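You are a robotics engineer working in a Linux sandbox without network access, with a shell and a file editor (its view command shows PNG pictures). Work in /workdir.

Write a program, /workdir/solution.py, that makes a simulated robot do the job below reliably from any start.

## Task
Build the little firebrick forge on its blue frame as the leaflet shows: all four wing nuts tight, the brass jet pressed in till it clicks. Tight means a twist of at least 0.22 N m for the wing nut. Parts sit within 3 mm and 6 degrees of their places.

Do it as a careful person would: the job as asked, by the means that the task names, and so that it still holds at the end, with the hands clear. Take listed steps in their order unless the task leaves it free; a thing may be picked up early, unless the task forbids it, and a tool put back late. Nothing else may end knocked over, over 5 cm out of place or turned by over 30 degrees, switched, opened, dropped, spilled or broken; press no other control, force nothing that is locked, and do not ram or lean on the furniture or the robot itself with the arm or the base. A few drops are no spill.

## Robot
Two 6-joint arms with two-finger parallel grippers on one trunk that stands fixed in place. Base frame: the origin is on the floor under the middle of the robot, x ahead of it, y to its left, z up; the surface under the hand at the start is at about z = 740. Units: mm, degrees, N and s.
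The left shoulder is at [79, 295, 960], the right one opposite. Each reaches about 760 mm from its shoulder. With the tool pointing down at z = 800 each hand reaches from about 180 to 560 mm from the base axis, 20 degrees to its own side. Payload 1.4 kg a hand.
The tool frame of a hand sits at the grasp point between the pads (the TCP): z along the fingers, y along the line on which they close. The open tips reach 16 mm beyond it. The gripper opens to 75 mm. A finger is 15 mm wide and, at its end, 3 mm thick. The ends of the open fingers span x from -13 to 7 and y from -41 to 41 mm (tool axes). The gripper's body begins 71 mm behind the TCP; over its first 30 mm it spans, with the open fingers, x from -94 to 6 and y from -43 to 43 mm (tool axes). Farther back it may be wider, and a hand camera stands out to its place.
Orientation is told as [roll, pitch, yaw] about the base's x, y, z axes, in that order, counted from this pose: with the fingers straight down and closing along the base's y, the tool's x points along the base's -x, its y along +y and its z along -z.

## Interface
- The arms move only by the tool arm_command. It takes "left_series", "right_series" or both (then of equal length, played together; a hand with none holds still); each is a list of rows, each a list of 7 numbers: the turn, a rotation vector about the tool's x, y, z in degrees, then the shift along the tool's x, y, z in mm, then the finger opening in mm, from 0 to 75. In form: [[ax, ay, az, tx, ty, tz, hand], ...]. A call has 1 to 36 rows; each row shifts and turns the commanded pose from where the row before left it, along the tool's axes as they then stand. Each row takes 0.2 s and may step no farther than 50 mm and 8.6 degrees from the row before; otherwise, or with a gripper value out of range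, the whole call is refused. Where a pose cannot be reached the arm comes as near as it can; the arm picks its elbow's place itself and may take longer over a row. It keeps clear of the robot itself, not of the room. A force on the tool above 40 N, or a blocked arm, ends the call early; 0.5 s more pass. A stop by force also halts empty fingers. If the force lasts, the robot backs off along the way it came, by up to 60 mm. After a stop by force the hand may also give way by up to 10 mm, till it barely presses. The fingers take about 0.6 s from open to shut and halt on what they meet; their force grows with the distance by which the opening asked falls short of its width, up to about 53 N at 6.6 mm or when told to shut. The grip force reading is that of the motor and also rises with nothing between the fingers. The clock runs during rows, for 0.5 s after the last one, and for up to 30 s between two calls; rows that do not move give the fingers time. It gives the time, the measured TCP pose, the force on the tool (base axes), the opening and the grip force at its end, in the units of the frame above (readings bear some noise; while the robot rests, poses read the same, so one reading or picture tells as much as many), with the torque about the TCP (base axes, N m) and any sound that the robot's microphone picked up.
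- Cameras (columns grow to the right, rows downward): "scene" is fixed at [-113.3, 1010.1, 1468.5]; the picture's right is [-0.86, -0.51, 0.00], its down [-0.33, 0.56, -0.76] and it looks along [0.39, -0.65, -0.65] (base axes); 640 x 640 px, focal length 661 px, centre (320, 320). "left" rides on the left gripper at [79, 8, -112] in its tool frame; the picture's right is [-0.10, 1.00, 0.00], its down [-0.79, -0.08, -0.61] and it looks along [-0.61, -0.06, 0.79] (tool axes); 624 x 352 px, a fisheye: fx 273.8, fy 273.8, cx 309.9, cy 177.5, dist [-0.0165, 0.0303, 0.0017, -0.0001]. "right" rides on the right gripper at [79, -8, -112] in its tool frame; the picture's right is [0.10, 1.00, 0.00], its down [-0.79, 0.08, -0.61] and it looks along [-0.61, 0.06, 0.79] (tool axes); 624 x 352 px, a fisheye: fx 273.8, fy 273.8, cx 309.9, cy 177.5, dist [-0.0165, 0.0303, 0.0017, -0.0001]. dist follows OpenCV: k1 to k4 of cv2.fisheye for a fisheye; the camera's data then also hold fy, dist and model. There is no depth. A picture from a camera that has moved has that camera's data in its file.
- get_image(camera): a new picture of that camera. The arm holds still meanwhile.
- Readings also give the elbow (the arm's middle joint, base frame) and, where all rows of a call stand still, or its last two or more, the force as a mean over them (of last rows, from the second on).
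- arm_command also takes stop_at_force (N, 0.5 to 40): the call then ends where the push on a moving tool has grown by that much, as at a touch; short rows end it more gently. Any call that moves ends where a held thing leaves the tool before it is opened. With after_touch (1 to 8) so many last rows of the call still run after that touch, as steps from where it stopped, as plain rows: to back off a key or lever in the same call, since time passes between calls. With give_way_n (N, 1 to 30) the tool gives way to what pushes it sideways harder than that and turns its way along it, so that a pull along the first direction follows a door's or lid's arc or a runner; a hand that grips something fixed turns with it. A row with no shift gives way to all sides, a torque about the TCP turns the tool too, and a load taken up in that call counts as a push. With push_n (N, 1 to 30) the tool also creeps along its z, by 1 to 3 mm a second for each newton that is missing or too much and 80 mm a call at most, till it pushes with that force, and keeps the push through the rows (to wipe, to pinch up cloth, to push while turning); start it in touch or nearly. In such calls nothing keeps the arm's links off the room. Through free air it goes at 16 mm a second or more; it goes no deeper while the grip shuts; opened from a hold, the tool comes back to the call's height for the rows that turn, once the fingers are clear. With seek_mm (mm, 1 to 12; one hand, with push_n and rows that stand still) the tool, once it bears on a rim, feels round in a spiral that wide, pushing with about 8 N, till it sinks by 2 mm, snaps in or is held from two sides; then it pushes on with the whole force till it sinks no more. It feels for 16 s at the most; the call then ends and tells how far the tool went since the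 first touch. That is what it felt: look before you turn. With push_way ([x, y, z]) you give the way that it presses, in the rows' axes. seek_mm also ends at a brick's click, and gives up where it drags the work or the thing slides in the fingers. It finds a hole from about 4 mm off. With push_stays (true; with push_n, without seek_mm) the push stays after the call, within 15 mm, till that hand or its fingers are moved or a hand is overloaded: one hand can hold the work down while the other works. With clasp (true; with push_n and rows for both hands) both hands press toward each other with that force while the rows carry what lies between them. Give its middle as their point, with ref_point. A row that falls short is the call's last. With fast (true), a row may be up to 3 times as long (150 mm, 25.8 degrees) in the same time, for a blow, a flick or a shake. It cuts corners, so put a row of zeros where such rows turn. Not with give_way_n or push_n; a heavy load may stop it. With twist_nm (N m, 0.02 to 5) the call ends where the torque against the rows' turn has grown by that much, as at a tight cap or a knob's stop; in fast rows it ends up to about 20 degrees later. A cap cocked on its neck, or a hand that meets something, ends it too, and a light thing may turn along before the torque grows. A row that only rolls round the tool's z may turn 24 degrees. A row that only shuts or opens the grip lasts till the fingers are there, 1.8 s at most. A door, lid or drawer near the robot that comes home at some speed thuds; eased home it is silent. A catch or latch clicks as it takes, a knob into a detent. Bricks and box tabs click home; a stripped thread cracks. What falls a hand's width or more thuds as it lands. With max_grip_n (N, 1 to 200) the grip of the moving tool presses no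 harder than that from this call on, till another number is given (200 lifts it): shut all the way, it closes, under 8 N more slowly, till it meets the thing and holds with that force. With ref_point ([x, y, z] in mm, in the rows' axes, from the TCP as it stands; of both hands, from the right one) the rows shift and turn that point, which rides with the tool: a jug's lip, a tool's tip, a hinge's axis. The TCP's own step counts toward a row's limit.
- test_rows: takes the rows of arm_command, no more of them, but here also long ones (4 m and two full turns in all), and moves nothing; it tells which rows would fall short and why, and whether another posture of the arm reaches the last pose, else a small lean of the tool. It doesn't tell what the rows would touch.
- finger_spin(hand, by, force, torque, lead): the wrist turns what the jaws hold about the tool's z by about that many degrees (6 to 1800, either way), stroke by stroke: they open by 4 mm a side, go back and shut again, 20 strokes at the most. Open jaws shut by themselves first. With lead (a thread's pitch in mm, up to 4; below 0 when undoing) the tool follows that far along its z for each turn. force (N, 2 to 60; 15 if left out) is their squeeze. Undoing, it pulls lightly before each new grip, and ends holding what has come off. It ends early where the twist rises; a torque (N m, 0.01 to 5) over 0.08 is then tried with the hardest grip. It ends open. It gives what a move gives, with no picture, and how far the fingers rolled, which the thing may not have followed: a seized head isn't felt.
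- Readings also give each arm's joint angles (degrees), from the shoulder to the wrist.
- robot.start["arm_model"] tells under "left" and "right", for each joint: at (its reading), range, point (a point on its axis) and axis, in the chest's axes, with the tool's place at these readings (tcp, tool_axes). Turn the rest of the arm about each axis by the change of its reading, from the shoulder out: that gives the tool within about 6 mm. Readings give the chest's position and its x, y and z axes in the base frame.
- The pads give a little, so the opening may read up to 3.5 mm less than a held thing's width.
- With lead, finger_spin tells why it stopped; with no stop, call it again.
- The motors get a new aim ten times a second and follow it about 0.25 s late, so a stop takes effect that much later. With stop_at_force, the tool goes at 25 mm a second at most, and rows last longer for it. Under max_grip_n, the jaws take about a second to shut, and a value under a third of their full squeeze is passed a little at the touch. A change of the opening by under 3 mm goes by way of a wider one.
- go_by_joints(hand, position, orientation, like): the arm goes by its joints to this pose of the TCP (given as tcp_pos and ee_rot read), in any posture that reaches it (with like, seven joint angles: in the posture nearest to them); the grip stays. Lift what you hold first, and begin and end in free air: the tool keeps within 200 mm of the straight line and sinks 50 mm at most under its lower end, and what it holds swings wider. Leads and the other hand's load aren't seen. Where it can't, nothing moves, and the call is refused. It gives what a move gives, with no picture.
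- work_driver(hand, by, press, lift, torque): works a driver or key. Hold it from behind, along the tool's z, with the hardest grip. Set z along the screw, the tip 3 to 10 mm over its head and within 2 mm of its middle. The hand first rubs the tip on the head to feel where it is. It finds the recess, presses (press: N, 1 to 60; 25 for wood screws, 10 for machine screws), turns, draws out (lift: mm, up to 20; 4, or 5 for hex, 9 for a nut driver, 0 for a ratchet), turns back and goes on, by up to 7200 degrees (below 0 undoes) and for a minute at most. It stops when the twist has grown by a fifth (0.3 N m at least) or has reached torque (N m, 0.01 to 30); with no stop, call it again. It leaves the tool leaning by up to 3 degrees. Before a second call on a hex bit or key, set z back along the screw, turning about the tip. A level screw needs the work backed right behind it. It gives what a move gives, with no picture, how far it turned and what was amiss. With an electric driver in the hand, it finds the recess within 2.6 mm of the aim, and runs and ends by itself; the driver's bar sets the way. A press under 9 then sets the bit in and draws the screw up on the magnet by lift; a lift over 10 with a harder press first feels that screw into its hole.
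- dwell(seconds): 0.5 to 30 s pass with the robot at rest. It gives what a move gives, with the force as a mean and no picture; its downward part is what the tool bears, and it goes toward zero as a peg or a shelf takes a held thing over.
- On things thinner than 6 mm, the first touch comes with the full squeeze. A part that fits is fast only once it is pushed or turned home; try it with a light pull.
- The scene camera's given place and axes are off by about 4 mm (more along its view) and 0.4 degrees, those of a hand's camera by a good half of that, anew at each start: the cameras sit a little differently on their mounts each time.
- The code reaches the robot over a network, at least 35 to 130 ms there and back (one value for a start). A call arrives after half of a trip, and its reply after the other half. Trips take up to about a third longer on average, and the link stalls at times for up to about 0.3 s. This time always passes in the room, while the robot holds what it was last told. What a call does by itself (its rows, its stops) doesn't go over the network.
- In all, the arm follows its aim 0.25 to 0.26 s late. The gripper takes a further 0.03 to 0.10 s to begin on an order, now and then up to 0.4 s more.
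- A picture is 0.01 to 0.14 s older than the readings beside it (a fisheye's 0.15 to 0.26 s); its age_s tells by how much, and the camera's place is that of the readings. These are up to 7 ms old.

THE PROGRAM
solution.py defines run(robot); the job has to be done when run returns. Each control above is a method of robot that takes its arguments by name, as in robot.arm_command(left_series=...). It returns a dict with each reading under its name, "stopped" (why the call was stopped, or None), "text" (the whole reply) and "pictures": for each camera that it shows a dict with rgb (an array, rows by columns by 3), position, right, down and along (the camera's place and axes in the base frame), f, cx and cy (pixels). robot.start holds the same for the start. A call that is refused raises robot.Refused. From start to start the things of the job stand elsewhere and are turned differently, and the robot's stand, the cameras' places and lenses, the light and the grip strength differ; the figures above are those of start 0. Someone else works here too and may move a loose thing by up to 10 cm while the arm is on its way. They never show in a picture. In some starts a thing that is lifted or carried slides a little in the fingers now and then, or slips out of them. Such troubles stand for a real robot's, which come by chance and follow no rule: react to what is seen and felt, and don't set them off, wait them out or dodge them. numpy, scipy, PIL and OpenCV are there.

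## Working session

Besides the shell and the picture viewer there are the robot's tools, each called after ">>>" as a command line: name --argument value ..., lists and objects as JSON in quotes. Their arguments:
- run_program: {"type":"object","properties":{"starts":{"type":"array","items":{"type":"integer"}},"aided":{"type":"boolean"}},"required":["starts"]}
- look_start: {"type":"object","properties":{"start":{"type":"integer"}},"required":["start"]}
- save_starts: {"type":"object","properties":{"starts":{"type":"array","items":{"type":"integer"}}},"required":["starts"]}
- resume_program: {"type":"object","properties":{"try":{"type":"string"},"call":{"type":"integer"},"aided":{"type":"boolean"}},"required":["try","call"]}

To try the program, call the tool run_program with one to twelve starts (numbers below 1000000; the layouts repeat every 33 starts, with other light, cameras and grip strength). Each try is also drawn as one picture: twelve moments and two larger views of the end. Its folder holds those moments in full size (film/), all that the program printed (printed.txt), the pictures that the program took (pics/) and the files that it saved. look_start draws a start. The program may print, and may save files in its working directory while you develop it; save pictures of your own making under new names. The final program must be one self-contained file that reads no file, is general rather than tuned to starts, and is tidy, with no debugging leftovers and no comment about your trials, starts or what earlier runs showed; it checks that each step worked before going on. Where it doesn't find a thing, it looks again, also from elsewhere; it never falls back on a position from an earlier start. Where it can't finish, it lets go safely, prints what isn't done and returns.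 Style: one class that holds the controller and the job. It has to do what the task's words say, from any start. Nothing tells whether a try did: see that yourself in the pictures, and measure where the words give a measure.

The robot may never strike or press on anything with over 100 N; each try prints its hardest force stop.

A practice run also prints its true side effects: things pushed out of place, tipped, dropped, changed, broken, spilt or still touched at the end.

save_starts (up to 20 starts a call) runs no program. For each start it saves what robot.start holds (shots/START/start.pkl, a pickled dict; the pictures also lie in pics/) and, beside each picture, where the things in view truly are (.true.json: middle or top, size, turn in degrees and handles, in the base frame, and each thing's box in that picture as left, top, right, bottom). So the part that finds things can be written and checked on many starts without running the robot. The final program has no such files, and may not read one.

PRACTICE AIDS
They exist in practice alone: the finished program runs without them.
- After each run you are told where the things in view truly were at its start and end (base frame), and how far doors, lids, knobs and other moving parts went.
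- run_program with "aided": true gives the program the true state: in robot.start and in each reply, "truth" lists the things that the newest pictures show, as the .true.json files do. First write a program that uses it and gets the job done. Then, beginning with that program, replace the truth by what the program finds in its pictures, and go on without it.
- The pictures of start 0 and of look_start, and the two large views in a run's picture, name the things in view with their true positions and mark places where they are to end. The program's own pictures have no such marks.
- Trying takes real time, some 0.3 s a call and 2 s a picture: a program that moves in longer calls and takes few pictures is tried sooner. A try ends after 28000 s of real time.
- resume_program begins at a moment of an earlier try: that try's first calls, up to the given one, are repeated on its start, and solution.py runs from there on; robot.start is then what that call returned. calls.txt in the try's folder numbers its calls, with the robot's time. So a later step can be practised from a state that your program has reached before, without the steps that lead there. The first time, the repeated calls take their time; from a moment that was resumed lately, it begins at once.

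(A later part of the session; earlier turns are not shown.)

```bash
cd /workdir && cat src/f_find.py
```

```text
    # ------------------------------------------------------------ finding

    def of_kind(self, *kinds):
        return [thing for thing in self.things if thing.kind in kinds]

    def missing(self, *kinds):
        return sum(COUNTS[kind] for kind in kinds) - len(self.of_kind(*kinds))

    def remember(self):
        return (self.covariance.copy(), [arm.errors.copy() for arm in self.arms],
                {thing: thing.pose for thing in self.things})

    def recall(self, memory):
        covariance, errors, poses = memory
        self.covariance, self.things = covariance.copy(), list(poses)
        for thing in poses:
            thing.pose = poses[thing]
        for arm, kept in zip(self.arms, errors):
            arm.errors = kept.copy()
            self.refresh(arm)

    def revisit(self, views):
        """Goes through earlier views, with the arms in the filter as they stood for each."""
        now = Record(reply=self.reply, aims=[arm.aim for arm in self.arms])
        for view in [*views, now]:
            for arm, aim in zip(self.arms, view.aims):
                arm.aim = aim
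            self.take_readings(view.reply)
            if view is not now:
                yield view
                self.place_view(view)

    def sight_all(self, view):
        """Fits everything in the view: the largest first, and last what may have moved."""
        def rank(thing):
            away = norm(self.where(thing)[:3, 3] - view.camera[:3, 3])
            return thing.doubt.any(), away / SHAPES[thing.kind].radius

        log = []  # dev
        for thing in sorted(self.things, key=rank):
            held = thing.parent in self.arms
            if held and thing.parent is not view.arm:
                continue
            before = self.remember() if thing.doubt.any() else None
            fit = self.sight(view, thing, thing.doubt + held * SLIP / 50)
            if fit and not fit.good and fit.count > 40:
                fit = self.sight(view, thing, SLIP if held else SHOVE + thing.doubt,
                                 .7 if thing in self.built and not before else .6)
                log.append('~')  # dev
            if before and fit and fit.met < .66 and fit.count > 40 and (held or thing.kind == 'nut'):
                fit = self.second_guess(view, thing, before, max(fit.met + .08, .64)) or fit
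                log.append('?')  # dev
            thing.fit = fit
            if fit and (fit.good or fit.count > 25):
                thing.misses = 0 if fit.good or fit.filled > .6 else thing.misses + 1
                if before or held or not fit.good or thing.kind == 'frame':  # dev
                    log.append('%s%s %d %.2f %.2f' % (thing.kind, '' if fit.good else '!', fit.count, fit.met, fit.filled))  # dev
                thing.doubt *= not fit.good
        self.trace('  see', *log)

    def second_guess(self, view, thing, before, enough):
        """Tries a poorly fitting thing as if it had swung in the fingers or turned on the spot."""
        pose, pad = before[2][thing], shift(z=10)
        if thing.parent in self.arms:
            poses = pad @ turn('y', [-42, -28, -14, 0, 14, 28, 42]) @ inverse(pad) @ pose
            return self.best_fit(view, thing, poses, SLIP / 2, enough, before)
        poses = pose @ turn('z', np.arange(0, 180, 22.5))
        return self.best_fit(view, thing, poses, thing.doubt + spread(0, 0, 0, 10), enough, before)

    def best_fit(self, view, thing, poses, doubt, enough, before):
        """Fits a thing from each of the poses and learns from the best fit, if that is enough."""
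        best, kept = None, self.remember()
        for pose in poses:
            self.recall(before)
            thing.pose = pose
            fit = self.sight(view, thing, doubt, enough)
            if fit and fit.good:
                best, kept, enough = fit, self.remember(), fit.met
        self.recall(kept)
        return best

    def put_as_seen(self, view, thing, pose):
        """Takes a thing to be about where it shows in the view, wherever that truly is."""
        size, tipped_over = SHAPES[thing.kind].radius, lean(pose) > .01
        self.put(thing, pose, spread(60, .05 + tipped_over * size / 20, .03 + 4 * tipped_over,
                                     250 / size + 2))
        camera, G = self.camera(view.arm)
        M = inverse(camera) @ pose
        ray = unit(inverse(M)[:3, 3])
        self.learn(self.gain(thing) - adjoint(inverse(M)) @ G,
                   np.pad(np.eye(3) - np.outer(ray, ray), (0, 3)) / (2 + size / 40) ** 2, np.zeros(6))

    def confirm(self, thing, poses, views, belief=0.):
        """Tries the thing at each of the poses and keeps the one that the views bear out best."""
        before, best, enough = self.remember(), None, .5
        for pose in poses:
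            middle, fits = apply(pose, SHAPES[thing.kind].centre), []
            showing = [view for view in views if in_picture(
                view.lens, project(view.lens, apply(inverse(view.camera), middle)))]
            showing.sort(key=lambda view: norm(view.camera[:3, 3] - middle))
            for view in self.revisit(showing[:7]):
                if not fits:
                    self.put_as_seen(view, thing, pose)
                fits.append(self.sight(view, thing))
            met = ((sum(fit.met * fit.count for fit in fits if fit and fit.good) + 30 * belief)
                   / (sum(fit.count for fit in fits if fit) + 30))
            self.trace('confirm', thing.kind, pose[:2, 3], '%.2f' % met)
            if met > enough:
                best, enough = self.remember(), met
            self.recall(before)
        self.recall(best or before)
        return enough if best else 0

    def mask(self, views, but=None):
        for view in views:
            view.free = uncovered(view, [(form, T, grow + 3)
                                         for form, T, grow in self.blockers(view, but)])

    def candidates(self, kind, views, points, stance):
        """Poses at which a thing of this kind seems to be, the likeliest first."""
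        form = SHAPES[kind]
        score, yaws = match(views, form, stance, points)
        score[self.table_margin(points) < 8] = 0

        def rule_out(form, pose, margin):
            level = points + (apply(pose, form.middles[0])[2] - TABLE_Z) * EZ
            score[distance(form.solids[:1], apply(inverse(pose), level)) < margin] = 0

        for thing in self.things:
            rule_out(SHAPES[thing.kind], self.where(thing), 5)
        while score.max() > .22:
            k = np.unravel_index(score.argmax(), score.shape)
            pose = shift(*points[k]) @ turn('z', yaws[k]) @ stance
            self.trace('candidate', kind, pose[:2, 3], yaws[k], '%.2f' % score.max())
            yield pose, score.max()
            rule_out(form, pose, 18)

    def whole_table(self):
        return grid((self.table.front - 30, self.table.back),
                    (self.table.right, self.table.left + 30))

    def find_frame(self):
        """Finds the frame with each arm in turn, which takes the worst errors out of both."""
        frame = self.frame = self.add_thing('frame', np.eye(4), 0 * PICTURE_NOISE)
        points, blue = grid((150, 850), (-400, 500)), list(COLOURS).index('blue')
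        for arm in self.arms:
            views = sorted((view for view in self.views if view.arm is arm),
                           key=lambda view: -(CHANCES[blue, view.tones] > .97).sum())
            self.mask(views, frame)
            before, tries = self.remember(), []
            for count, wrist in itertools.product((1, 3), (0, 1.2, -1.2, 2.2, -2.2)):
                self.recall(before)
                arm.errors += wrist * ERROR_CAUSES[:, 3]
                placed = list(self.revisit(views[:5]))
                score, yaws = match(placed[:count], SHAPES['frame'], np.eye(4), points)
                k = np.unravel_index(score.argmax(), score.shape)
                poses = shift(*points[k]) @ turn('z', yaws[k] + np.arange(0, 360, 90))
                tries.append((self.confirm(frame, poses, placed), self.remember()))
                if tries[-1][0] > .74:
                    break
            met, best = max(tries, key=lambda found: found[0])
            if not met:
                self.things.remove(frame)
                return False
            self.recall(best)
        for view in self.revisit(self.views):
            self.sight(view, frame)
        return True

    def find_table(self):
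        """Finds the table's front edge, and its right end, where a wall stands."""
        points = grid((100, 650), (-850, 400))[::-1, ::-1]
        self.mask(self.views)
        wood = chart(self.views, 0, points)
        xs, ys = points[:, 0, 0], points[0, :, 1]
        front = end_of_wood(xs[xs < 450], np.percentile(wood[xs < 450][:, ys > -450], 75, 1))
        right = end_of_wood(ys[ys < -300], np.percentile(wood[xs > front][:, ys < -300], 75, 0))
        self.table = Record(front=front, back=front + TABLE_DEPTH,
                            right=right, left=right + TABLE_LENGTH)

    def find_leaflet(self):
        """Finds the sloping board by its rim, which is pale on its inner side only."""
        form, pale = SHAPES['leaflet'], list(COLOURS).index('pale')
        rim = form.edges[::16, :3]
        inward = 12 * unit(np.cross(form.edges[::16, 3:6], 1.7 * EX - EZ))
        x, y, yaw = np.mgrid[480:self.table.back - 150:12, -100:650:12, -10:11:5].reshape(3, -1)
        poses = shift(x, y, TABLE_Z) @ turn('z', yaw)
        score = (chart(self.views, pale, apply(poses, rim + inward))
                 - .7 * chart(self.views, pale, apply(poses, rim - inward))).mean(1)
        leaflet = self.add_thing('leaflet', poses[score.argmax()], spread(15, .05, .03, 4))
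        self.confirm(leaflet, poses[np.argsort(-score)[:3]], self.views)

    def is_bored(self, pose, views):
        spots = apply(pose, grid((-9, 10), (-9, 10)) * (1, 1, 0) + 32 * EZ)
        shades = []
        for view in views:
            local = apply(inverse(view.camera), np.vstack(
                [spots + along * pose[:3, 0] for along in (0, -35, 35)]))
            pixels = project(view.lens, local)
            hole, *beside = sample(view.rgb, pixels).reshape(3, -1).mean(1)
            if sample(view.free, pixels / 4).min() > .5:
                shades.append(hole / np.mean(beside))
        return bool(shades and np.median(shades) < .85)

    def find(self, kind, views, points):
        """Looks in the views for the things of a kind whose places are not known."""
        kinds = ('flat', 'bored') if kind in ('flat', 'bored') else (kind,)
        if not self.missing(*kinds):
            return
        self.mask(views)
        stance = shift(*-SHAPES[kind].centre[:2], 14 * (kind == 'pipe'))
        for pose, score in itertools.islice(self.candidates(kind, views, points, stance),
                                            self.missing(*kinds) + 4):
            name = kinds[len(kinds) > 1 and self.is_bored(pose, views)]
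            if self.missing(name):
                thing = self.add_thing(name, pose, 0 * PICTURE_NOISE)
                if not self.confirm(thing, [pose], views, 1.25 * score):
                    self.things.remove(thing)
            if not self.missing(*kinds):
                break

    def tumble(self, kind, views, pose):
        """The pose near this one, at any height and slant, that a part's colour bears out best."""
        form, count = SHAPES[kind], 600
        inner, poses = .9 * (form.hull - form.centre), pose[None] @ shift(*form.centre)
        near = [t for t in self.things
                if norm((self.where(t) - pose)[:3, 3]) < SHAPES[t.kind].radius + 160]
        for size in np.geomspace(30, 2, 12):
            x, y, z, *spin = self.dice.normal(0, size, (6, count))
            poses = shift(x, y, z) @ poses[np.arange(count) % len(poses)]
            for axis, angle in zip('xyz', spin):
                poses = poses @ turn(axis, .7 * angle)
            points = apply(poses, inner)
            room = np.min([points[..., 2] - TABLE_Z, *(distance(
                SHAPES[t.kind].solids, apply(inverse(self.where(t)), points)) for t in near)], (0, 2))
            score = chart(views, form.colours[0], points).mean(1) - np.abs(room - 2) / 60
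            poses = poses[np.argsort(-score)[:30]]
        return poses[0] @ shift(*-form.centre)

    def find_fallen(self, kind, views, points, enough):
        """Looks in the views for a thing that may stand, lie or lean on another."""
        form, poses = SHAPES[kind], []
        self.mask(views)
        for stance in [np.eye(4), *[shift(z=14)] * (kind == 'pipe'),
                       *(hold.stance for hold in FALLEN.get(kind, ()))]:
            for pose, _ in itertools.islice(self.candidates(kind, views, points, stance), 2):
                if kind == 'flat' and self.missing('bored') and self.is_bored(pose, views):
                    continue
                middle = shift(*apply(pose, form.centre))
                yaws = np.arange(0, 360 if lean(stance) else form.period or 1,
                                 45 if form.radius < 45 else 90 if kind == 'frame' else 360)
                poses += list(middle @ turn('z', yaws) @ inverse(middle) @ pose)
                if kind in (*BRICKS, 'bar'):
                    poses.append(self.tumble(kind, views, pose))
        if poses:
            before = self.remember()
            thing = self.add_thing(kind, poses[0], 0 * PICTURE_NOISE)
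            if self.confirm(thing, poses, views, .5) < enough:
                self.recall(before)
            else:
                self.trace('FOUND', kind, self.where(thing)[:3, 3], lean(self.where(thing)))
                self.level(thing, TABLE_Z)

    def trace(self, *words):
        pass

    def checkpoint(self, name):
        pass
```

```bash
cd /workdir && cat src/e_filter.py; cat dev/final.py dev/x_full.py dev/harness.py
```

```text
# ---------------------------------------------------------------- the robot and its job

# An arm's errors: joint offsets, joint give under load, shift and lean of its foot, shift and
# turn of its camera, and the joints' play at the moment.
OFFSET, GIVE, FOOT, MOUNT, PLAY = (slice(6 * k, 6 * k + 6) for k in range(5))
USUAL_ERRORS = np.r_[0, .5, 0, 0, 0, 0, 0, .04, .03, .48, .97, .9,
                     0, 0, 2, .1 * DEG, -.95 * DEG, 0, np.zeros(12)]
ERROR_SPREAD = np.r_[.45, .45, .55, 2.4, 1.3, 3, 0, .02, .04, .1, .15, .2,
                     3, 3, 3, .15 * DEG, .35 * DEG, 0, 1.6, 1.6, 2.5, [.25 * DEG] * 3,
                     .1, .05, .05, .06, .08, .08]
ERROR_CAUSES = np.diag(ERROR_SPREAD)
ERROR_CAUSES[[12, 13], [3, 4]] = ERROR_SPREAD[3:5] * (4.2, -1.5)
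TRAIL = np.array([.55, 0, 0, .05, .22, .2])     # share of a joint's lag that its link adds


def spread(across, up, tilt, yaw):
    """Covariance of a pose, from its spreads in mm and degrees."""
    return np.diag(np.square([across, across, up, tilt * DEG, tilt * DEG, yaw * DEG]))


PICTURE_NOISE = spread(.08, .08, .04, .04)
SHOVE, NUDGE, WOBBLE = spread(3, .05, .03, 3), spread(1, .02, .01, 1), spread(.6, .1, 1, 1)
SLIP = np.diag(np.square([4, .3, 4, 2 * DEG, 8 * DEG, 2 * DEG]))

# Where the left and the right hand look from: bearing, reach, tilt and roll.
SURVEY = [((0, 215, 0, 0), (0, 215, 0, 0)), ((-50, 250, 0, 0), (-4, 330, 4, -70)),
          ((-38, 410, 11, -20), (-4, 440, 15, -50)), ((-12, 440, 15, 50), (8, 440, 15, 45)),
          ((25, 410, 11, 20), (40, 410, 11, 20)), ((50, 260, 0, 0), (50, 250, 0, 0)),
          ((8, 330, 4, 80), (14, 330, 4, -85))]


class Setback(Exception):
    """A step did not work out."""


class ForgeBuilder:
    """Controls both arms, keeps track of all parts and builds the forge."""

    def __init__(self, robot):
        self.robot = robot
        self.things, self.views, self.built, self.clicked = [], [], {}, False
        self.surveyed, self.places, self.reviewed = False, [], False
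        self.last_seen = np.array([400., -200., TABLE_Z])
        self.dice, self.whim = np.random.default_rng(0), 0.
        self.table = Record(front=300., right=-450., back=850., left=550.)
        kinds = [kind for kind in COUNTS for _ in range(COUNTS[kind])]
        self.kit = [Record(kind=kind, slots=60 + 6 * k + np.arange(6)) for k, kind in enumerate(kinds)]
        self.covariance = np.pad(np.kron(np.eye(2), ERROR_CAUSES @ ERROR_CAUSES.T), (0, 6 * len(kinds)))
        self.arms = []
        for k, hand in enumerate(HANDS):
            points = robot.start['arm_model'][hand]['point']
            base = np.round(robot.start['chest position']) + (*points[0][:2], points[1][2])
            self.arms.append(Record(
                kind='arm', hand=hand, side=1 - 2 * k, base=base, errors=USUAL_ERRORS.copy(),
                slots=np.arange(30) + 30 * k, held=None, q=None, wood=None, burden=0.))
        for arm in self.arms:
            arm.aim = self.read_pose(robot.start, arm)
            arm.grip = min(robot.start[arm.hand + '_opening'], 75)
        self.take_readings(robot.start)

    # ------------------------------------------------------------ the filter

    @staticmethod
    def read_pose(reply, arm):
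        roll, pitch, yaw = reply[arm.hand + '_ee_rot']
        return (shift(*reply[arm.hand + '_tcp_pos'])
                @ turn('z', yaw) @ turn('y', pitch) @ turn('x', roll) @ DOWN)

    def take_readings(self, reply):
        self.reply = reply
        for arm in self.arms:
            s = arm.side
            q = np.delete(reply[arm.hand + '_joint angles'], 2) * (-s, 1, 1, 1, s, s)
            q[4] -= 90 * s
            weights = np.repeat([.03 / .12, .03 / (.06 * DEG)], 3)
            J = jacobian(arm.base, q) * weights[:, None]
            rest = step_between(forward(arm.base, q), self.read_pose(reply, arm)) * weights
            q += np.linalg.solve(J.T @ J + np.eye(6), J.T @ rest)
            if arm.q is not None:
                self.forget_play(arm, np.abs(q - arm.q))
            arm.q, arm.opening = q, reply[arm.hand + '_opening']
            arm.lag = backward(arm.base, arm.aim)[0] - q
            self.refresh(arm)

    def forget_play(self, arm, travel):
        """The farther a joint has moved, the less is known of its play."""
        kept, slots = np.exp(-travel / .3), arm.slots[PLAY]
        arm.errors[PLAY] *= kept
        self.covariance[slots] *= kept[:, None]
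        self.covariance[:, slots] *= kept
        self.covariance[slots, slots] += (1 - kept ** 2) * ERROR_SPREAD[PLAY] ** 2

    @staticmethod
    def load_torques(arm, q):
        centre, weight = FINGERTIP, arm.burden
        if arm.held:
            form = SHAPES[arm.held.kind]
            centre, weight = apply(arm.held.pose, form.centre), form.weight + arm.burden
        return joint_torques(arm.base, q, apply(forward(arm.base, q), centre), -weight * EZ)

    def strain(self, arm):
        """How far the joints trail their command because of friction or of a touch."""
        return arm.lag + self.load_torques(arm, arm.q) / STIFFNESS

    @staticmethod
    def foot(arm):
        return shift(*arm.base) @ motion(arm.errors[FOOT]) @ shift(*-arm.base)

    def refresh(self, arm):
        """Works out where the tool truly is, and how that depends on the arm's errors."""
        load, strain = self.load_torques(arm, arm.q), self.strain(arm)
        touch = (np.clip(strain, -1.5 * FRICTION, 1.5 * FRICTION) - strain) * STIFFNESS
        torques = own_weight_torques(arm.base, arm.q) + load + touch
        q = (arm.q + arm.errors[OFFSET] + arm.errors[GIVE] * torques + arm.errors[PLAY]
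             - TRAIL * np.clip(strain, -FRICTION, FRICTION))
        arm.tool = self.foot(arm) @ forward(arm.base, q)
        J = jacobian(arm.base, q)
        arm.gain = np.hstack([J, J * torques, adjoint(inverse(arm.tool) @ shift(*arm.base)),
                              np.zeros((6, 6)), J])

    def where(self, body):
        """The pose of a thing, or of an arm's tool, in the base frame."""
        if body.kind == 'arm':
            return body.tool
        return self.where(body.parent) @ body.pose if body.parent else body.pose

    def gain(self, body):
        """How a body moves, in its own axes, with each number of the filter."""
        G = np.zeros((6, len(self.covariance)))
        if body is None:
            return G
        G[:, body.slots] = body.gain if body.kind == 'arm' else np.eye(6)
        if body.kind != 'arm':
            G += adjoint(inverse(body.pose)) @ self.gain(body.parent)
        return G

    def camera(self, arm):
        mount = CAMERA[arm.hand] @ motion(arm.errors[MOUNT])
        G = adjoint(inverse(mount)) @ self.gain(arm)
        G[:, arm.slots[MOUNT]] = np.eye(6)
        return arm.tool @ mount, G

    def learn(self, G, information, pull, noise=PICTURE_NOISE):
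        """Takes in a measurement of the motion G x state, given in information form."""
        shared = self.covariance @ G.T
        damping = np.linalg.inv(np.eye(6) + information @ (G @ shared + noise))
        change = shared @ damping @ pull
        self.covariance -= shared @ damping @ information @ shared.T
        self.covariance = (self.covariance + self.covariance.T) / 2
        for arm in self.arms:
            arm.errors += change[arm.slots]
            arm.tool = arm.tool @ motion(arm.gain @ change[arm.slots])
        for thing in self.things:
            thing.pose = thing.pose @ motion(change[thing.slots])

    def add_thing(self, kind, pose, doubt):
        thing = next(thing for thing in self.kit if thing.kind == kind and thing not in self.things)
        thing.fit = None
        self.things.append(thing)
        self.put(thing, pose, doubt)
        return thing

    def put(self, thing, pose, doubt, parent=None):
        """Forgets where a thing was and takes it to be at this pose on its parent."""
        thing.pose, thing.parent, thing.misses, thing.doubt = pose, parent, 0, np.zeros((6, 6))
        self.covariance[thing.slots] = self.covariance[:, thing.slots] = 0
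        self.unsettle(thing, doubt)

    def unsettle(self, thing, doubt):
        """Adds doubt about a thing: in the tool's axes if it is held, else in the base's."""
        level = shift(*SHAPES[thing.kind].centre)
        level[:3, :3] = self.where(thing)[:3, :3].T
        A = adjoint(inverse(thing.pose) @ shift(z=10) if thing.parent in self.arms else level)
        self.covariance[np.ix_(thing.slots, thing.slots)] += A @ doubt @ A.T

    def attach(self, thing, parent):
        """From now on the thing moves with the parent: an arm, another thing or None."""
        pose = inverse(self.where(parent)) @ self.where(thing) if parent else self.where(thing)
        G = self.gain(thing) - adjoint(inverse(pose)) @ self.gain(parent)
        self.covariance[thing.slots] = G @ self.covariance
        self.covariance[:, thing.slots] = self.covariance @ G.T
        thing.pose, thing.parent = pose, parent

    # ------------------------------------------------------------ seeing

    def other(self, arm):
        return self.arms[arm is self.arms[0]]

    @staticmethod
    def hand_bodies(tool, opening):
        return [(PALM, tool)] + [(FINGERS[s], tool @ shift(y=s * opening / 2)) for s in FINGERS]

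    def arm_bodies(self, arm):
        """The shapes that an arm is made of, each with its pose."""
        return (self.hand_bodies(arm.tool, arm.opening) + [(CAMERA_ARM, arm.tool)]
                + list(zip(ARM_LINKS, link_poses(arm.base, arm.q)[1:4])))

    def make_view(self, arm, picture):
        """A picture together with the robot's state and the colours as against the table's."""
        camera = self.camera(arm)[0]
        view = Record(arm=arm, rgb=np.ascontiguousarray(picture['rgb']), lens=make_lens(picture),
                      reply=self.reply, aims=[a.aim for a in self.arms])
        self.place_view(view)
        pixels = np.mgrid[:view.lens.size[0]:8, :view.lens.size[1]:8].reshape(2, -1).T
        pixels = pixels[in_picture(view.lens, pixels)]
        ways = rays(view.lens, pixels)
        spots = ways * ((TABLE_Z - camera[2, 3]) / np.minimum(ways @ camera[2, :3], -.01))[:, None]
        bare = (self.table_margin(apply(camera, spots)) > 0) & ~hidden(spots, self.blockers(view))
        logs = np.log(view.rgb + np.float32(6))
        tones = cv2.blur(logs, (3, 3))[pixels[bare, 1], pixels[bare, 0]]
        if len(tones) > 40 or arm.wood is None:
            warmth = tones[:, 0] - tones[:, 2]
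            wood = np.median(tones[warmth >= np.percentile(warmth, 60)], 0)
            for _ in range(3):
                likeness = np.exp(-.5 * norm((tones - wood) @ TONE_AXES / (.25, .04, .06)) ** 2)
                wood = np.average(tones, 0, likeness + 1e-9)
            arm.wood = wood if arm.wood is None else (arm.wood + wood) / 2
        cells = ((logs - np.float32(arm.wood)) @ TONE_AXES - TONE_LOW) / TONE_STEP
        view.tones = (np.rint(cells).clip(0, TONE_CELLS - 1)
                      @ np.float32([TONE_CELLS ** 2, TONE_CELLS, 1])).astype(np.uint16)
        return view

    def place_view(self, view):
        arm = view.arm
        view.camera = self.camera(arm)[0]
        view.robot = ([(*body, 1.) for body in self.hand_bodies(arm.tool, arm.opening)]
                      + [(*body, 5.) for body in self.arm_bodies(self.other(arm))]
                      + [(TRUNK, np.eye(4), -13.)])

    def table_margin(self, points):
        """How far the points lie inside the table's edges."""
        x, y, table = points[..., 0], points[..., 1], self.table
        return np.min([x - table.front, table.back - x, y - table.right, table.left - y], 0)

    def blockers(self, view, but=None):
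        """All that can hide something in this view, in the camera's axes."""
        bodies = view.robot + [(SHAPES[t.kind], self.where(t), -.8)
                               for t in self.things if t is not but]
        back = inverse(view.camera)
        return [(form, back @ T, grow) for form, T, grow in bodies]

    def sight_fingers(self, view):
        """Learns from the own fingers how the camera sits on the hand."""
        arm = view.arm
        for side, form in FINGERS.items():
            camera, G = self.camera(arm)
            finger_pose = shift(y=side * arm.opening / 2)
            M = inverse(camera) @ arm.tool @ finger_pose
            G = adjoint(inverse(finger_pose)) @ self.gain(arm) - adjoint(inverse(M)) @ G
            fit = fit_edges(view, form, M, G @ self.covariance @ G.T + 9 * PICTURE_NOISE, [])
            if fit and fit.met > .5:
                self.learn(G, fit.information, fit.pull, 9 * PICTURE_NOISE)

    def sight(self, view, thing, doubt=0 * SHOVE, enough=.45):
        """Fits a thing in a view and learns from it. Gives the fit, or None if out of sight."""
        self.place_view(view)
        form, M = SHAPES[thing.kind], inverse(view.camera) @ self.where(thing)
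        middle, held = apply(M, form.centre), thing.parent in self.arms
        if norm(middle) > 18 * form.radius or middle[2] < -form.radius:
            return None
        G = self.gain(thing) - adjoint(inverse(M)) @ self.camera(view.arm)[1]
        size_doubt = (7 / form.radius) ** 2 if held else .4 / form.radius
        ray = np.r_[inverse(M)[:3, 3] - form.centre, 0, 0, 0] * size_doubt
        before, noise = self.covariance.copy(), PICTURE_NOISE + np.outer(ray, ray)
        self.unsettle(thing, doubt)
        fit = fit_edges(view, form, M, G @ self.covariance @ G.T + noise, self.blockers(view, thing))
        if fit:
            fit.good &= fit.met > enough
        if fit and fit.good and (not held or fit.shown > .4):
            self.learn(G, fit.information, fit.pull, noise)
        else:
            self.covariance = before
        return fit
# final.py : solution.py = src without the tracing
import ast,glob,re
s=''.join(open(f).read() for f in sorted(glob.glob('/workdir/src/*.py')))
L=s.split('\n'); drop=set()
for n in ast.walk(ast.parse(s)):
    if isinstance(n,ast.Expr) and isinstance(n.value,ast.Call) and isinstance(n.value.func,ast.Attribute) and n.value.func.attr in('trace','checkpoint'):
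        drop|=set(range(n.lineno-1,n.end_lineno))
    if isinstance(n,ast.FunctionDef) and n.name in('trace','checkpoint'): drop|=set(range(n.lineno-2,n.end_lineno))
s='\n'.join(l for i,l in enumerate(L) if i not in drop and not l.endswith('# dev'))
s+='''

def run(robot):
    builder = ForgeBuilder(robot)
    try:
        builder.work()
    finally:
        builder.finish()
'''
compile(s,'solution.py','exec'); open('/workdir/solution.py','w').write(s)
print(len(s.split('\n')),'lines; long:',[i+1 for i,l in enumerate(s.split('\n')) if len(l)>105], re.findall('trace|checkpoint',s))
LIMIT, SETBACKS, WATCH = 3600, 10, True
def run(robot):
    b=begin(robot); b.robot.limit=time.time()+LIMIT
    back=b.back_off; n=[0]
    def back_off():
        n[0]+=1
        if n[0]>SETBACKS: raise SystemError('setbacks')
        back()
    Dev.back_off=lambda s: back_off()
    if WATCH:
        def screw_down(s,nut,final):
            ForgeBuilder.screw_down(s,nut,final)
            s.robot.get_image(camera='scene')
            for _ in range(4): s.robot.dwell(seconds=4)
        Dev.screw_down=screw_down
    try:
        b.work(); b.checkpoint('end'); b.finish()
    except Exception as e:
        traceback.print_exc(file=b.robot.log); b.robot.log.flush(); print('CRASH',repr(e))
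    b.robot.limit+=999; b.robot.get_image(camera='scene')


# ================= development harness
import pickle, time, traceback, sys
np.set_printoptions(precision=1, suppress=True, linewidth=200)
class Wrap:
    def __init__(s, robot, n=0):
        s.r, s.n, s.start, s.Refused, s.t = robot, n, robot.start, robot.Refused, 0
        s.log = open('log.txt', 'w'); s.truth = {}; s.limit = time.time() + 3600
    def __getattr__(s, name):
        def call(**kw):
            s.n += 1
            r = getattr(s.r, name)(**kw)
            s.t = r.get('time', s.t)
            if r.get('truth'):
                s.truth = r['truth']
                with open('truth.pkl', 'ab') as f: pickle.dump((s.n, s.t, s.truth), f)
            if time.time() > s.limit: raise SystemError('wall clock')
            extra = {k: v for k, v in r.items() if not k.startswith(('left_', 'right_', 'left joints', 'right joints', 'chest', 'time', 'text', 'truth', 'pictures', 'taken', 'stopped', 'age'))}
            if extra: print(f'[{s.n} {s.t:.0f}]', name, extra, file=s.log, flush=True)
            return r
        return call
class Pk(pickle.Pickler):
    def persistent_id(s, o):
        if o is Record: return 'R'
        for k, f in enumerate(FORMS):
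            if o is f: return k
class Un(pickle.Unpickler):
    def persistent_load(s, k): return Record if k == 'R' else FORMS[k]
FORMS = [PALM, CAMERA_ARM, *FINGERS.values(), *ARM_LINKS]
KIND = {'forge frame':'frame','flat firebrick':'flat','bored firebrick':'bored','long firebrick':'long','short firebrick':'short','clamp bar':'bar','burner nozzle':'nozzle','burner pipe':'pipe','air bell':'bell','wing nut':'nut','burner rest':'rest'}
class Dev(ForgeBuilder):
    def trace(s, *w):
        print(f'[{s.robot.n} {s.robot.t:.0f}]', *['%.2f' % x if isinstance(x, float) else x for x in w], file=s.robot.log, flush=True)
    def checkpoint(s, name):
        s.trace('CHECKPOINT', name, time.strftime('%H:%M:%S'), '%.0f' % time.process_time())
        d = {k: v for k, v in s.__dict__.items() if k != 'robot'}
        if name != 'survey': d['views'] = []
        Pk(open(f'ck_{s.robot.n}.pkl', 'wb')).dump(d)
    def play(s, orders, **k):
        r = ForgeBuilder.play(s, orders, **k)
        with open('moves.pkl', 'ab') as f:
            for a in orders: pickle.dump((s.robot.n, a.hand, a.q, a.lag, s.load_torques(a, a.q), s.reply[a.hand + '_ft_force'], s.reply[a.hand + '_torque'], a.opening, a.held and a.held.kind, a.base, a.tool), f)
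        return r
    def look(s, arm):
        v = ForgeBuilder.look(s, arm); v.n = s.robot.n
        return v
    def sight_all(s, view, *a, **k):
        r = ForgeBuilder.sight_all(s, view, *a, **k)
        s.place_view(view)
        with open('seen.pkl', 'ab') as f:
            pickle.dump((view.n, view.arm.hand, view.camera, view.arm.tool, view.arm.opening, [(t.kind, s.where(t)) for t in s.things], view.arm.q, view.arm.lag, view.arm.errors), f)
        return r
def begin(robot, resume=None):
    if resume:
        import glob
        n = resume[1]; b = Dev.__new__(Dev); b.__dict__ = Un(open(f'/workdir/runs/{resume[0]}/ck_{n}.pkl', 'rb')).load(); b.robot = Wrap(robot, n)
        return b
    return Dev(Wrap(robot))
```

```bash
cd /workdir && cat dev/w.sh dev/sims.sh; cat dev/sim.py; grep -n "PICK\|PARK\|SITE\|grip\|SETBACK\|LOST" runs/048_start133/log.txt | head -40 | cut -c1-220
```

```text
awk -F'[][ ]' "\$2>=$2 && \$2<=$3" /workdir/runs/$1/log.txt | grep -v "inhand\|confirm\|candidate\|CHECKPOINT" | cut -c1-${4:-150}
cd /workdir; (timeout 560 python dev/sim.py "list($1)[::2]" $2 > tmp/o1.txt 2>&1 & timeout 560 python dev/sim.py "list($1)[1::2]" $2 > tmp/o2.txt 2>&1; wait); cat tmp/o1.txt tmp/o2.txt | sort -n | tr -d "'" | cut -c1-230
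# kinematic dry run of the planning: sim.py 'range(33)' [seed]
import sys; sys.path.insert(0,'/workdir/dev')
from lib import *
import json,traceback,collections
def layout(s):
    L=[]
    for f in glob.glob(f'/workdir/shots/{s}/**/*.true.json',recursive=True):
        d=json.load(open(f)); d=d if isinstance(d,list) else d['things']
        for t in d:
            k=KIND.get(t['name'],'jet' if 'jet' in t['name'] else None)
            if k is None: continue
            T=truepose(t) if k!='jet' else shift(*t['centre'][:2],740)
            if not any(k==a and norm(T[:2,3]-B[:2,3])<5 for a,B in L): L.append((k,T))
    return L
FORMS = [PALM, CAMERA_ARM, *FINGERS.values(), *ARM_LINKS]
class Pk(pickle.Pickler):
    def persistent_id(s, o):
        if o is Record: return 'R'
        for k, f in enumerate(FORMS):
            if o is f: return k
class Un(pickle.Unpickler):
    def persistent_load(s, k): return Record if k == 'R' else FORMS[k]
class Sim(ForgeBuilder):
    def __init__(s,n,seed=0):
        st=pickle.load(open(f'/workdir/shots/{n}/start.pkl','rb')); ForgeBuilder.__init__(s,Record(start=st,Refused=KeyboardInterrupt))
        s.log=[]; s.nrows=0
        f=sorted(glob.glob(f'/workdir/runs/04[345]_start{n+66}/ck_2*.pkl'))[-1]
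        s.__dict__.update(Un(open(f,'rb')).load())
        s.kit=list(s.things)
        rng=np.random.default_rng(n+100*seed)
        if seed:
            for a in s.arms: a.errors=USUAL_ERRORS+ERROR_CAUSES@rng.normal(size=30); s.refresh(a)
    def trace(s,*w):
        s.log.append(' '.join('%.1f'%x if isinstance(x,float) else str(x) for x in w))
    def play(s,orders,**k):
        for a,rows in orders.items():
            if rows[-1] is a.q: rows=[a.q+a.lag]
            a.aim=forward(a.base,rows[-1]); q=np.array(rows[-1]); a.q=q+s.load_torques(a,q)/STIFFNESS; a.lag=q-a.q
            a.opening=max(a.grip,a.held.hold.width if a.held else 0); s.refresh(a)
        s.nrows+=max(len(r) for r in orders.values())+3
        return True
    def goto(s,a,T):
        q=s.order(a,s.posture(a,T)[0]); s.play({a:[q]})
    def settle(s,a,goal,*x,**k): s.goto(a,goal); return 0
    def anchor(s,a): pass
    def sight_nut(s,a,nut): nut.pose=shift(*nut.pose[:2,3],151)
    def turn_nut(s,*a): pass
    def click_in(s,a,p): pass
    def shove(s,a,row,half,axis,sign,goal): [setattr(r,'pose',s.built[r].pose.copy()) for r in row]; s.goto(a,goal)
    def observe(s,*a,**k): return True
    def check_grip(s,a): a.opening=a.held.hold.width
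    def square_up(s,t,o): ForgeBuilder.square_up(s,t,t.hold.width)
    def sink(s,a,target,h,f): s.straight_rows(a,s.tool_for(a,target,h[-1])); s.goto(a,s.tool_for(a,target,0))
    def relax(s,a): pass
    def lose(s,t):
        P=s.where(t); c=apply(P,SHAPES[t.kind].centre); H=[HOLDS[t.kind],*FALLEN.get(t.kind,())]
        Ps=P@HOLDS[t.kind].headings if SHAPES[t.kind].period else P@turn('z',np.arange(360))
        h,P=max(((h,Q) for h in H for Q in Ps),key=lambda x:x[0].stance[2,:3]@x[1][2,:3])
        t.pose=shift(*c[:2],740)@turn('z',heading(P@inverse(h.stance)))@h.stance
    def search(s,*a): pass
    def level(s,*a): pass
    def seat(s,a,p): s.goto(a,s.tool_for(a,s.target(p))); a.held.pose=inverse(a.tool)@s.aligned(a.held,s.target(p))
    def carry(s,*a):
        ForgeBuilder.carry(s,*a)
    def move_frame(s,site):
        p=s.play
        def play(o,**k):
            r=p(o,**k)
            for a in o: a.opening=max(a.opening,7)
            return r
        s.play=play
        try: ForgeBuilder.move_frame(s,site)
        finally: del s.play
if __name__=='__main__':
  for n in eval(sys.argv[1]):
    t0=time.time(); b=Sim(n,int(sys.argv[2]) if len(sys.argv)>2 else 0); msg='ok'
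    try:
        b.prepare_site(); b.views=[Record(lens=make_lens(b.robot.start['pictures']['left']))]
        for p in b.places:
            b.build(p)
            if p.kind=='long':
                w=list(b.built)[-1]
                for d in (3,-3):
                    w.pose=shift(0,d)@w.pose
                    if not b.push(w,1): msg+=' nowallpush%d'%d; w.pose=p.pose.copy()
        b.review()
        bored=b.support('nozzle')
        for d in (3,-3):
            bored.pose=shift(d)@bored.pose
            if not b.push(bored,0): msg+=' nopush'
        for a in b.arms: b.travel({a:b.home(a)})
    except Setback as e: msg=f'{e} @{[f.name for f in traceback.extract_tb(e.__traceback__)][1:]} '+[l for l in b.log if l[0]!=' '][-1][:70]
    if 'ok' not in msg[:2]: Pk(open(f'/workdir/tmp/fail_{n}.pkl','wb')).dump({k:v for k,v in b.__dict__.items() if k not in ('robot','views')})
    print(n,b.frame.pose[:2,3].round(),round(heading(b.frame.pose)),len(b.built),msg,'parks',[l.split()[1] for l in b.log if l.startswith(('PARK','RAKE'))],'turn',[l.split()[3]+'/'+l.split()[5] for l in b.log if l.startswith('TURN')],'push',[l.split()[7] if 'inf' not in l else 'X' for l in b.log if l.startswith('PUSH')],'%.0fs'%(time.time()-t0),flush=True)
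    if os.environ.get('V'): print('\n'.join(l for l in b.log if l[0]!=' '))
68:[22 23] SITE [420. -10.] -90.00 ['bar']
69:[22 23] PARK flat [328. 530.] 21.94 0.01 -> 0.00
70:[22 23] PICK flat left [395.9 139.4 773.6] tilt 19 [-0.5 -0.  17.8] [-26.4  30.9 117.2  12.5   4.8  16.3]
74:[28 55]   grip 54.50
85:[38 69] PARK bar [328. 455.] 13.36 0.00 -> 0.00
86:[38 69] PICK bar left [346.9 -27.  760.8] tilt 16 [-0.1  0.   4.7] [-48.7  44.9  93.9  27.3 -11.7 -41. ]
91:[44 80]   grip 24.50
102:[56 97] PARK flat [478. 280.] -51.83 0.03 -> 0.00
103:[56 97] PICK flat left [661.9  71.6 771.8] tilt 46 [59.8 -0.  20. ] [-15.6  74.5  42.2  22.6 -28.  -30.7]
109:[65 109]   grip 0.00
110:[65 109] SETBACK site the flat is not in the hand
113:[72 114] SITE [420. -10.] -90.00 []
120:[79 128]   grip [7.5, 7.2]
128:[87 139] PARK bar [253. -20.] 13.35 0.01 -> 0.00
129:[87 139] PICK bar right [277.5 -69.9 760.4] tilt 8 [-0.9  0.   4. ] [ 49.6  31.6 119.1  21.4   3.4  30.4]
134:[94 151]   grip 24.80
147:[105 162] PARK flat [478. 280.] 10.67 0.09 -> 0.00
148:[105 162] PICK flat left [657.8  73.5 778.3] tilt 46 [59.8 -0.  26.5] [-15.5  73.7  42.6  23.4 -28.7 -31.6]
150:[108 172] SETBACK flat the flat is not where it was
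154:[114 175] PARK flat [478. 280.] 10.68 0.09 -> 0.00
155:[114 175] PICK flat left [657.7  72.3 778.3] tilt 46 [59.8 -0.  26.5] [-15.5  73.7  42.7  23.4 -28.7 -31.6]
157:[116 177] SETBACK flat the flat is not where it was
160:[122 181] LOST flat 2 [332.2 239.2 740.1]
163:[124 185] PARK flat [478. 280.] 12.56 0.08 -> 0.00
164:[124 185] PICK flat left [666.5  65.6 778.3] tilt 46 [43.8  0.  26.5] [-16.   77.2  35.7  26.  -27.3 -29.7]
166:[126 190] SETBACK flat the flat is not where it was
170:[132 194] PARK flat [478. 280.] 12.51 0.07 -> 0.00
171:[132 194] PICK flat left [667.4  63.9 778.3] tilt 46 [43.8  0.  26.5] [-16.   77.3  35.4  26.2 -27.3 -29.7]
173:[134 196] SETBACK flat the flat is not where it was
179:[140 199] PARK short [ 403. -495.] 14.33 0.07 -> 0.00
180:[140 199] PICK short right [ 727.6 -319.9  790.6] tilt 55 [-16.6   0.   40.6] [-6.1 74.5 44.8 11.2 28.  25.2]
185:[149 214]   grip 37.50
199:[160 227] PICK short right [ 405.5 -495.9  793.8] tilt 19 [ 0.5 -0.  37.8] [-27.3  32.2 108.3  22.4 -10.9 -28. ]
204:[166 234]   grip 37.50
212:[177 244] LOST flat 4 [701.9  20.2 739.9]
214:[180 251] LOST short 10 [ 435.7 -467.7  815.3]
286:[195 291] SETBACK short not to be found
315:[205 302] PICK nut right [ 307.5 -445.   760.3] tilt 14 [ 0.1 -0.   4.2] [-29.2  21.9 135.8   7.7   0.9  10.5]
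320:[217 326]   grip 13.50
328:[228 336] LOST nut 10 [ 393.5 -299.2  833.8]
```

```bash
cd /workdir && sh dev/w.sh 048_start133 56 72 200; sh dev/w.sh 048_start133 105 126 200; V=1 python dev/sim.py '[1]' | head -12 | cut -c1-200
```

```text
[56 97]   see bar 209 0.88 0.98
[56 97] PARK flat [478. 280.] -51.83 0.03 -> 0.00
[56 97] PICK flat left [661.9  71.6 771.8] tilt 46 [59.8 -0.  20. ] [-15.6  74.5  42.2  22.6 -28.  -30.7]
[57 102]   excess [-0.2  1.6 -2.6  1.9 -0.1 -0.5]
[58 103]   then [-0.1  1.1 -1.   0.7 -0.1 -0.4]
[59 103]   see frame 329 0.85 0.74 flat 307 0.82 0.99
[60 104]   settle 1 [-0.5 -0.9  1.1] 0.10
[64 108]   settle 3 [ 0.6 -0.4  1.7] -0.15
[65 109]   grip 0.00
[65 109] SETBACK site the flat is not in the hand
[69 112]   see ~ frame 328 0.72 0.73 ~ flat! 191 0.21 0.50
[72 114]   see frame 331 0.72 0.86 ~ flat! 89 0.26 0.61
[72 114] SITE [420. -10.] -90.00 []
[105 162]   see frame 287 0.64 0.82 bar 229 0.86 0.95
[105 162] TEST flat 0
[105 162] FETCH flat -inf [14, 14]
[105 162] PARK flat [478. 280.] 10.67 0.09 -> 0.00
[105 162] PICK flat left [657.8  73.5 778.3] tilt 46 [59.8 -0.  26.5] [-15.5  73.7  42.6  23.4 -28.7 -31.6]
[108 172]   see frame 301 0.83 0.88 ~ flat! 222 0.26 0.49
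[108 172] SETBACK flat the flat is not where it was
[111 173]   see frame 302 0.84 0.89 ~ flat! 219 0.22 0.43
[114 175]   see frame 330 0.75 0.82 ~ flat! 102 0.46 0.49 ~ flat! 138 0.36 0.80
[114 175] FETCH flat -inf [14, 14]
[114 175] PARK flat [478. 280.] 10.68 0.09 -> 0.00
[114 175] PICK flat left [657.7  72.3 778.3] tilt 46 [59.8 -0.  26.5] [-15.5  73.7  42.7  23.4 -28.7 -31.6]
[116 177]   see frame 300 0.84 0.86 ~ flat! 209 0.21 0.45
[116 177] SETBACK flat the flat is not where it was
[119 179]   see frame 298 0.84 0.89 ~ flat! 213 0.20 0.44
[122 181]   see frame 331 0.73 0.83 ~ flat! 100 0.44 0.53 ~ flat! 136 0.35 0.82
[122 181] LOST flat 2 [332.2 239.2 740.1]
[124 185]   see frame 311 0.82 0.81 flat 250 0.85 0.81 flat 167 0.45 0.59
[124 185] FETCH flat -inf [13, 12]
[124 185] PARK flat [478. 280.] 12.56 0.08 -> 0.00
[124 185] PICK flat left [666.5  65.6 778.3] tilt 46 [43.8  0.  26.5] [-16.   77.2  35.7  26.  -27.3 -29.7]
[126 190]   see frame 298 0.84 0.83 ~ flat! 216 0.23 0.42
[126 190] SETBACK flat the flat is not where it was
1 [423. -13.] -90 19 ok parks ['flat', 'bar', 'flat', 'short'] turn ['23/14', '21/22', '23/14', '25/14', '25/14', '25/14'] push ['28', '28', '1', '37', '19', '10', '10', '10', '10'] 24s
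SITE [420. -10.] -90.0 ['bar']
PARK flat [328. 530.] 22.1 0.0 -> 0.0
PICK flat left [396.52 140.1  773.61] tilt 19 [-0.54  0.   17.82] [-26.39  31.02 117.25  12.53   4.74  16.4 ]
BRING [328. 530. 740.] [ 41.48  26.97 124.32   8.89  -4.87 -12.61]
PARK bar [453. 255.] 12.6 0.0 -> 0.0
PICK bar left [346.02 -29.04 760.24] tilt 8 [3.1  0.   3.98] [-54.41  65.02  58.46  61.87   3.11 -36.27]
BRING [453. 255. 740.] [-16.08  46.29  95.7   39.09   6.34 -75.47]
PARK flat [503. 505.] -51.5 0.0 -> 0.0
PICK flat left [660.58  75.28 771.89] tilt 46 [59.81  0.   20.03] [-15.67  74.83  42.5   22.48 -27.95 -30.72]
BRING [503. 505. 740.] [ 43.32  43.29 102.46  15.43 -44.37 -66.85]
FETCH flat 16.0 [4, 7]
```

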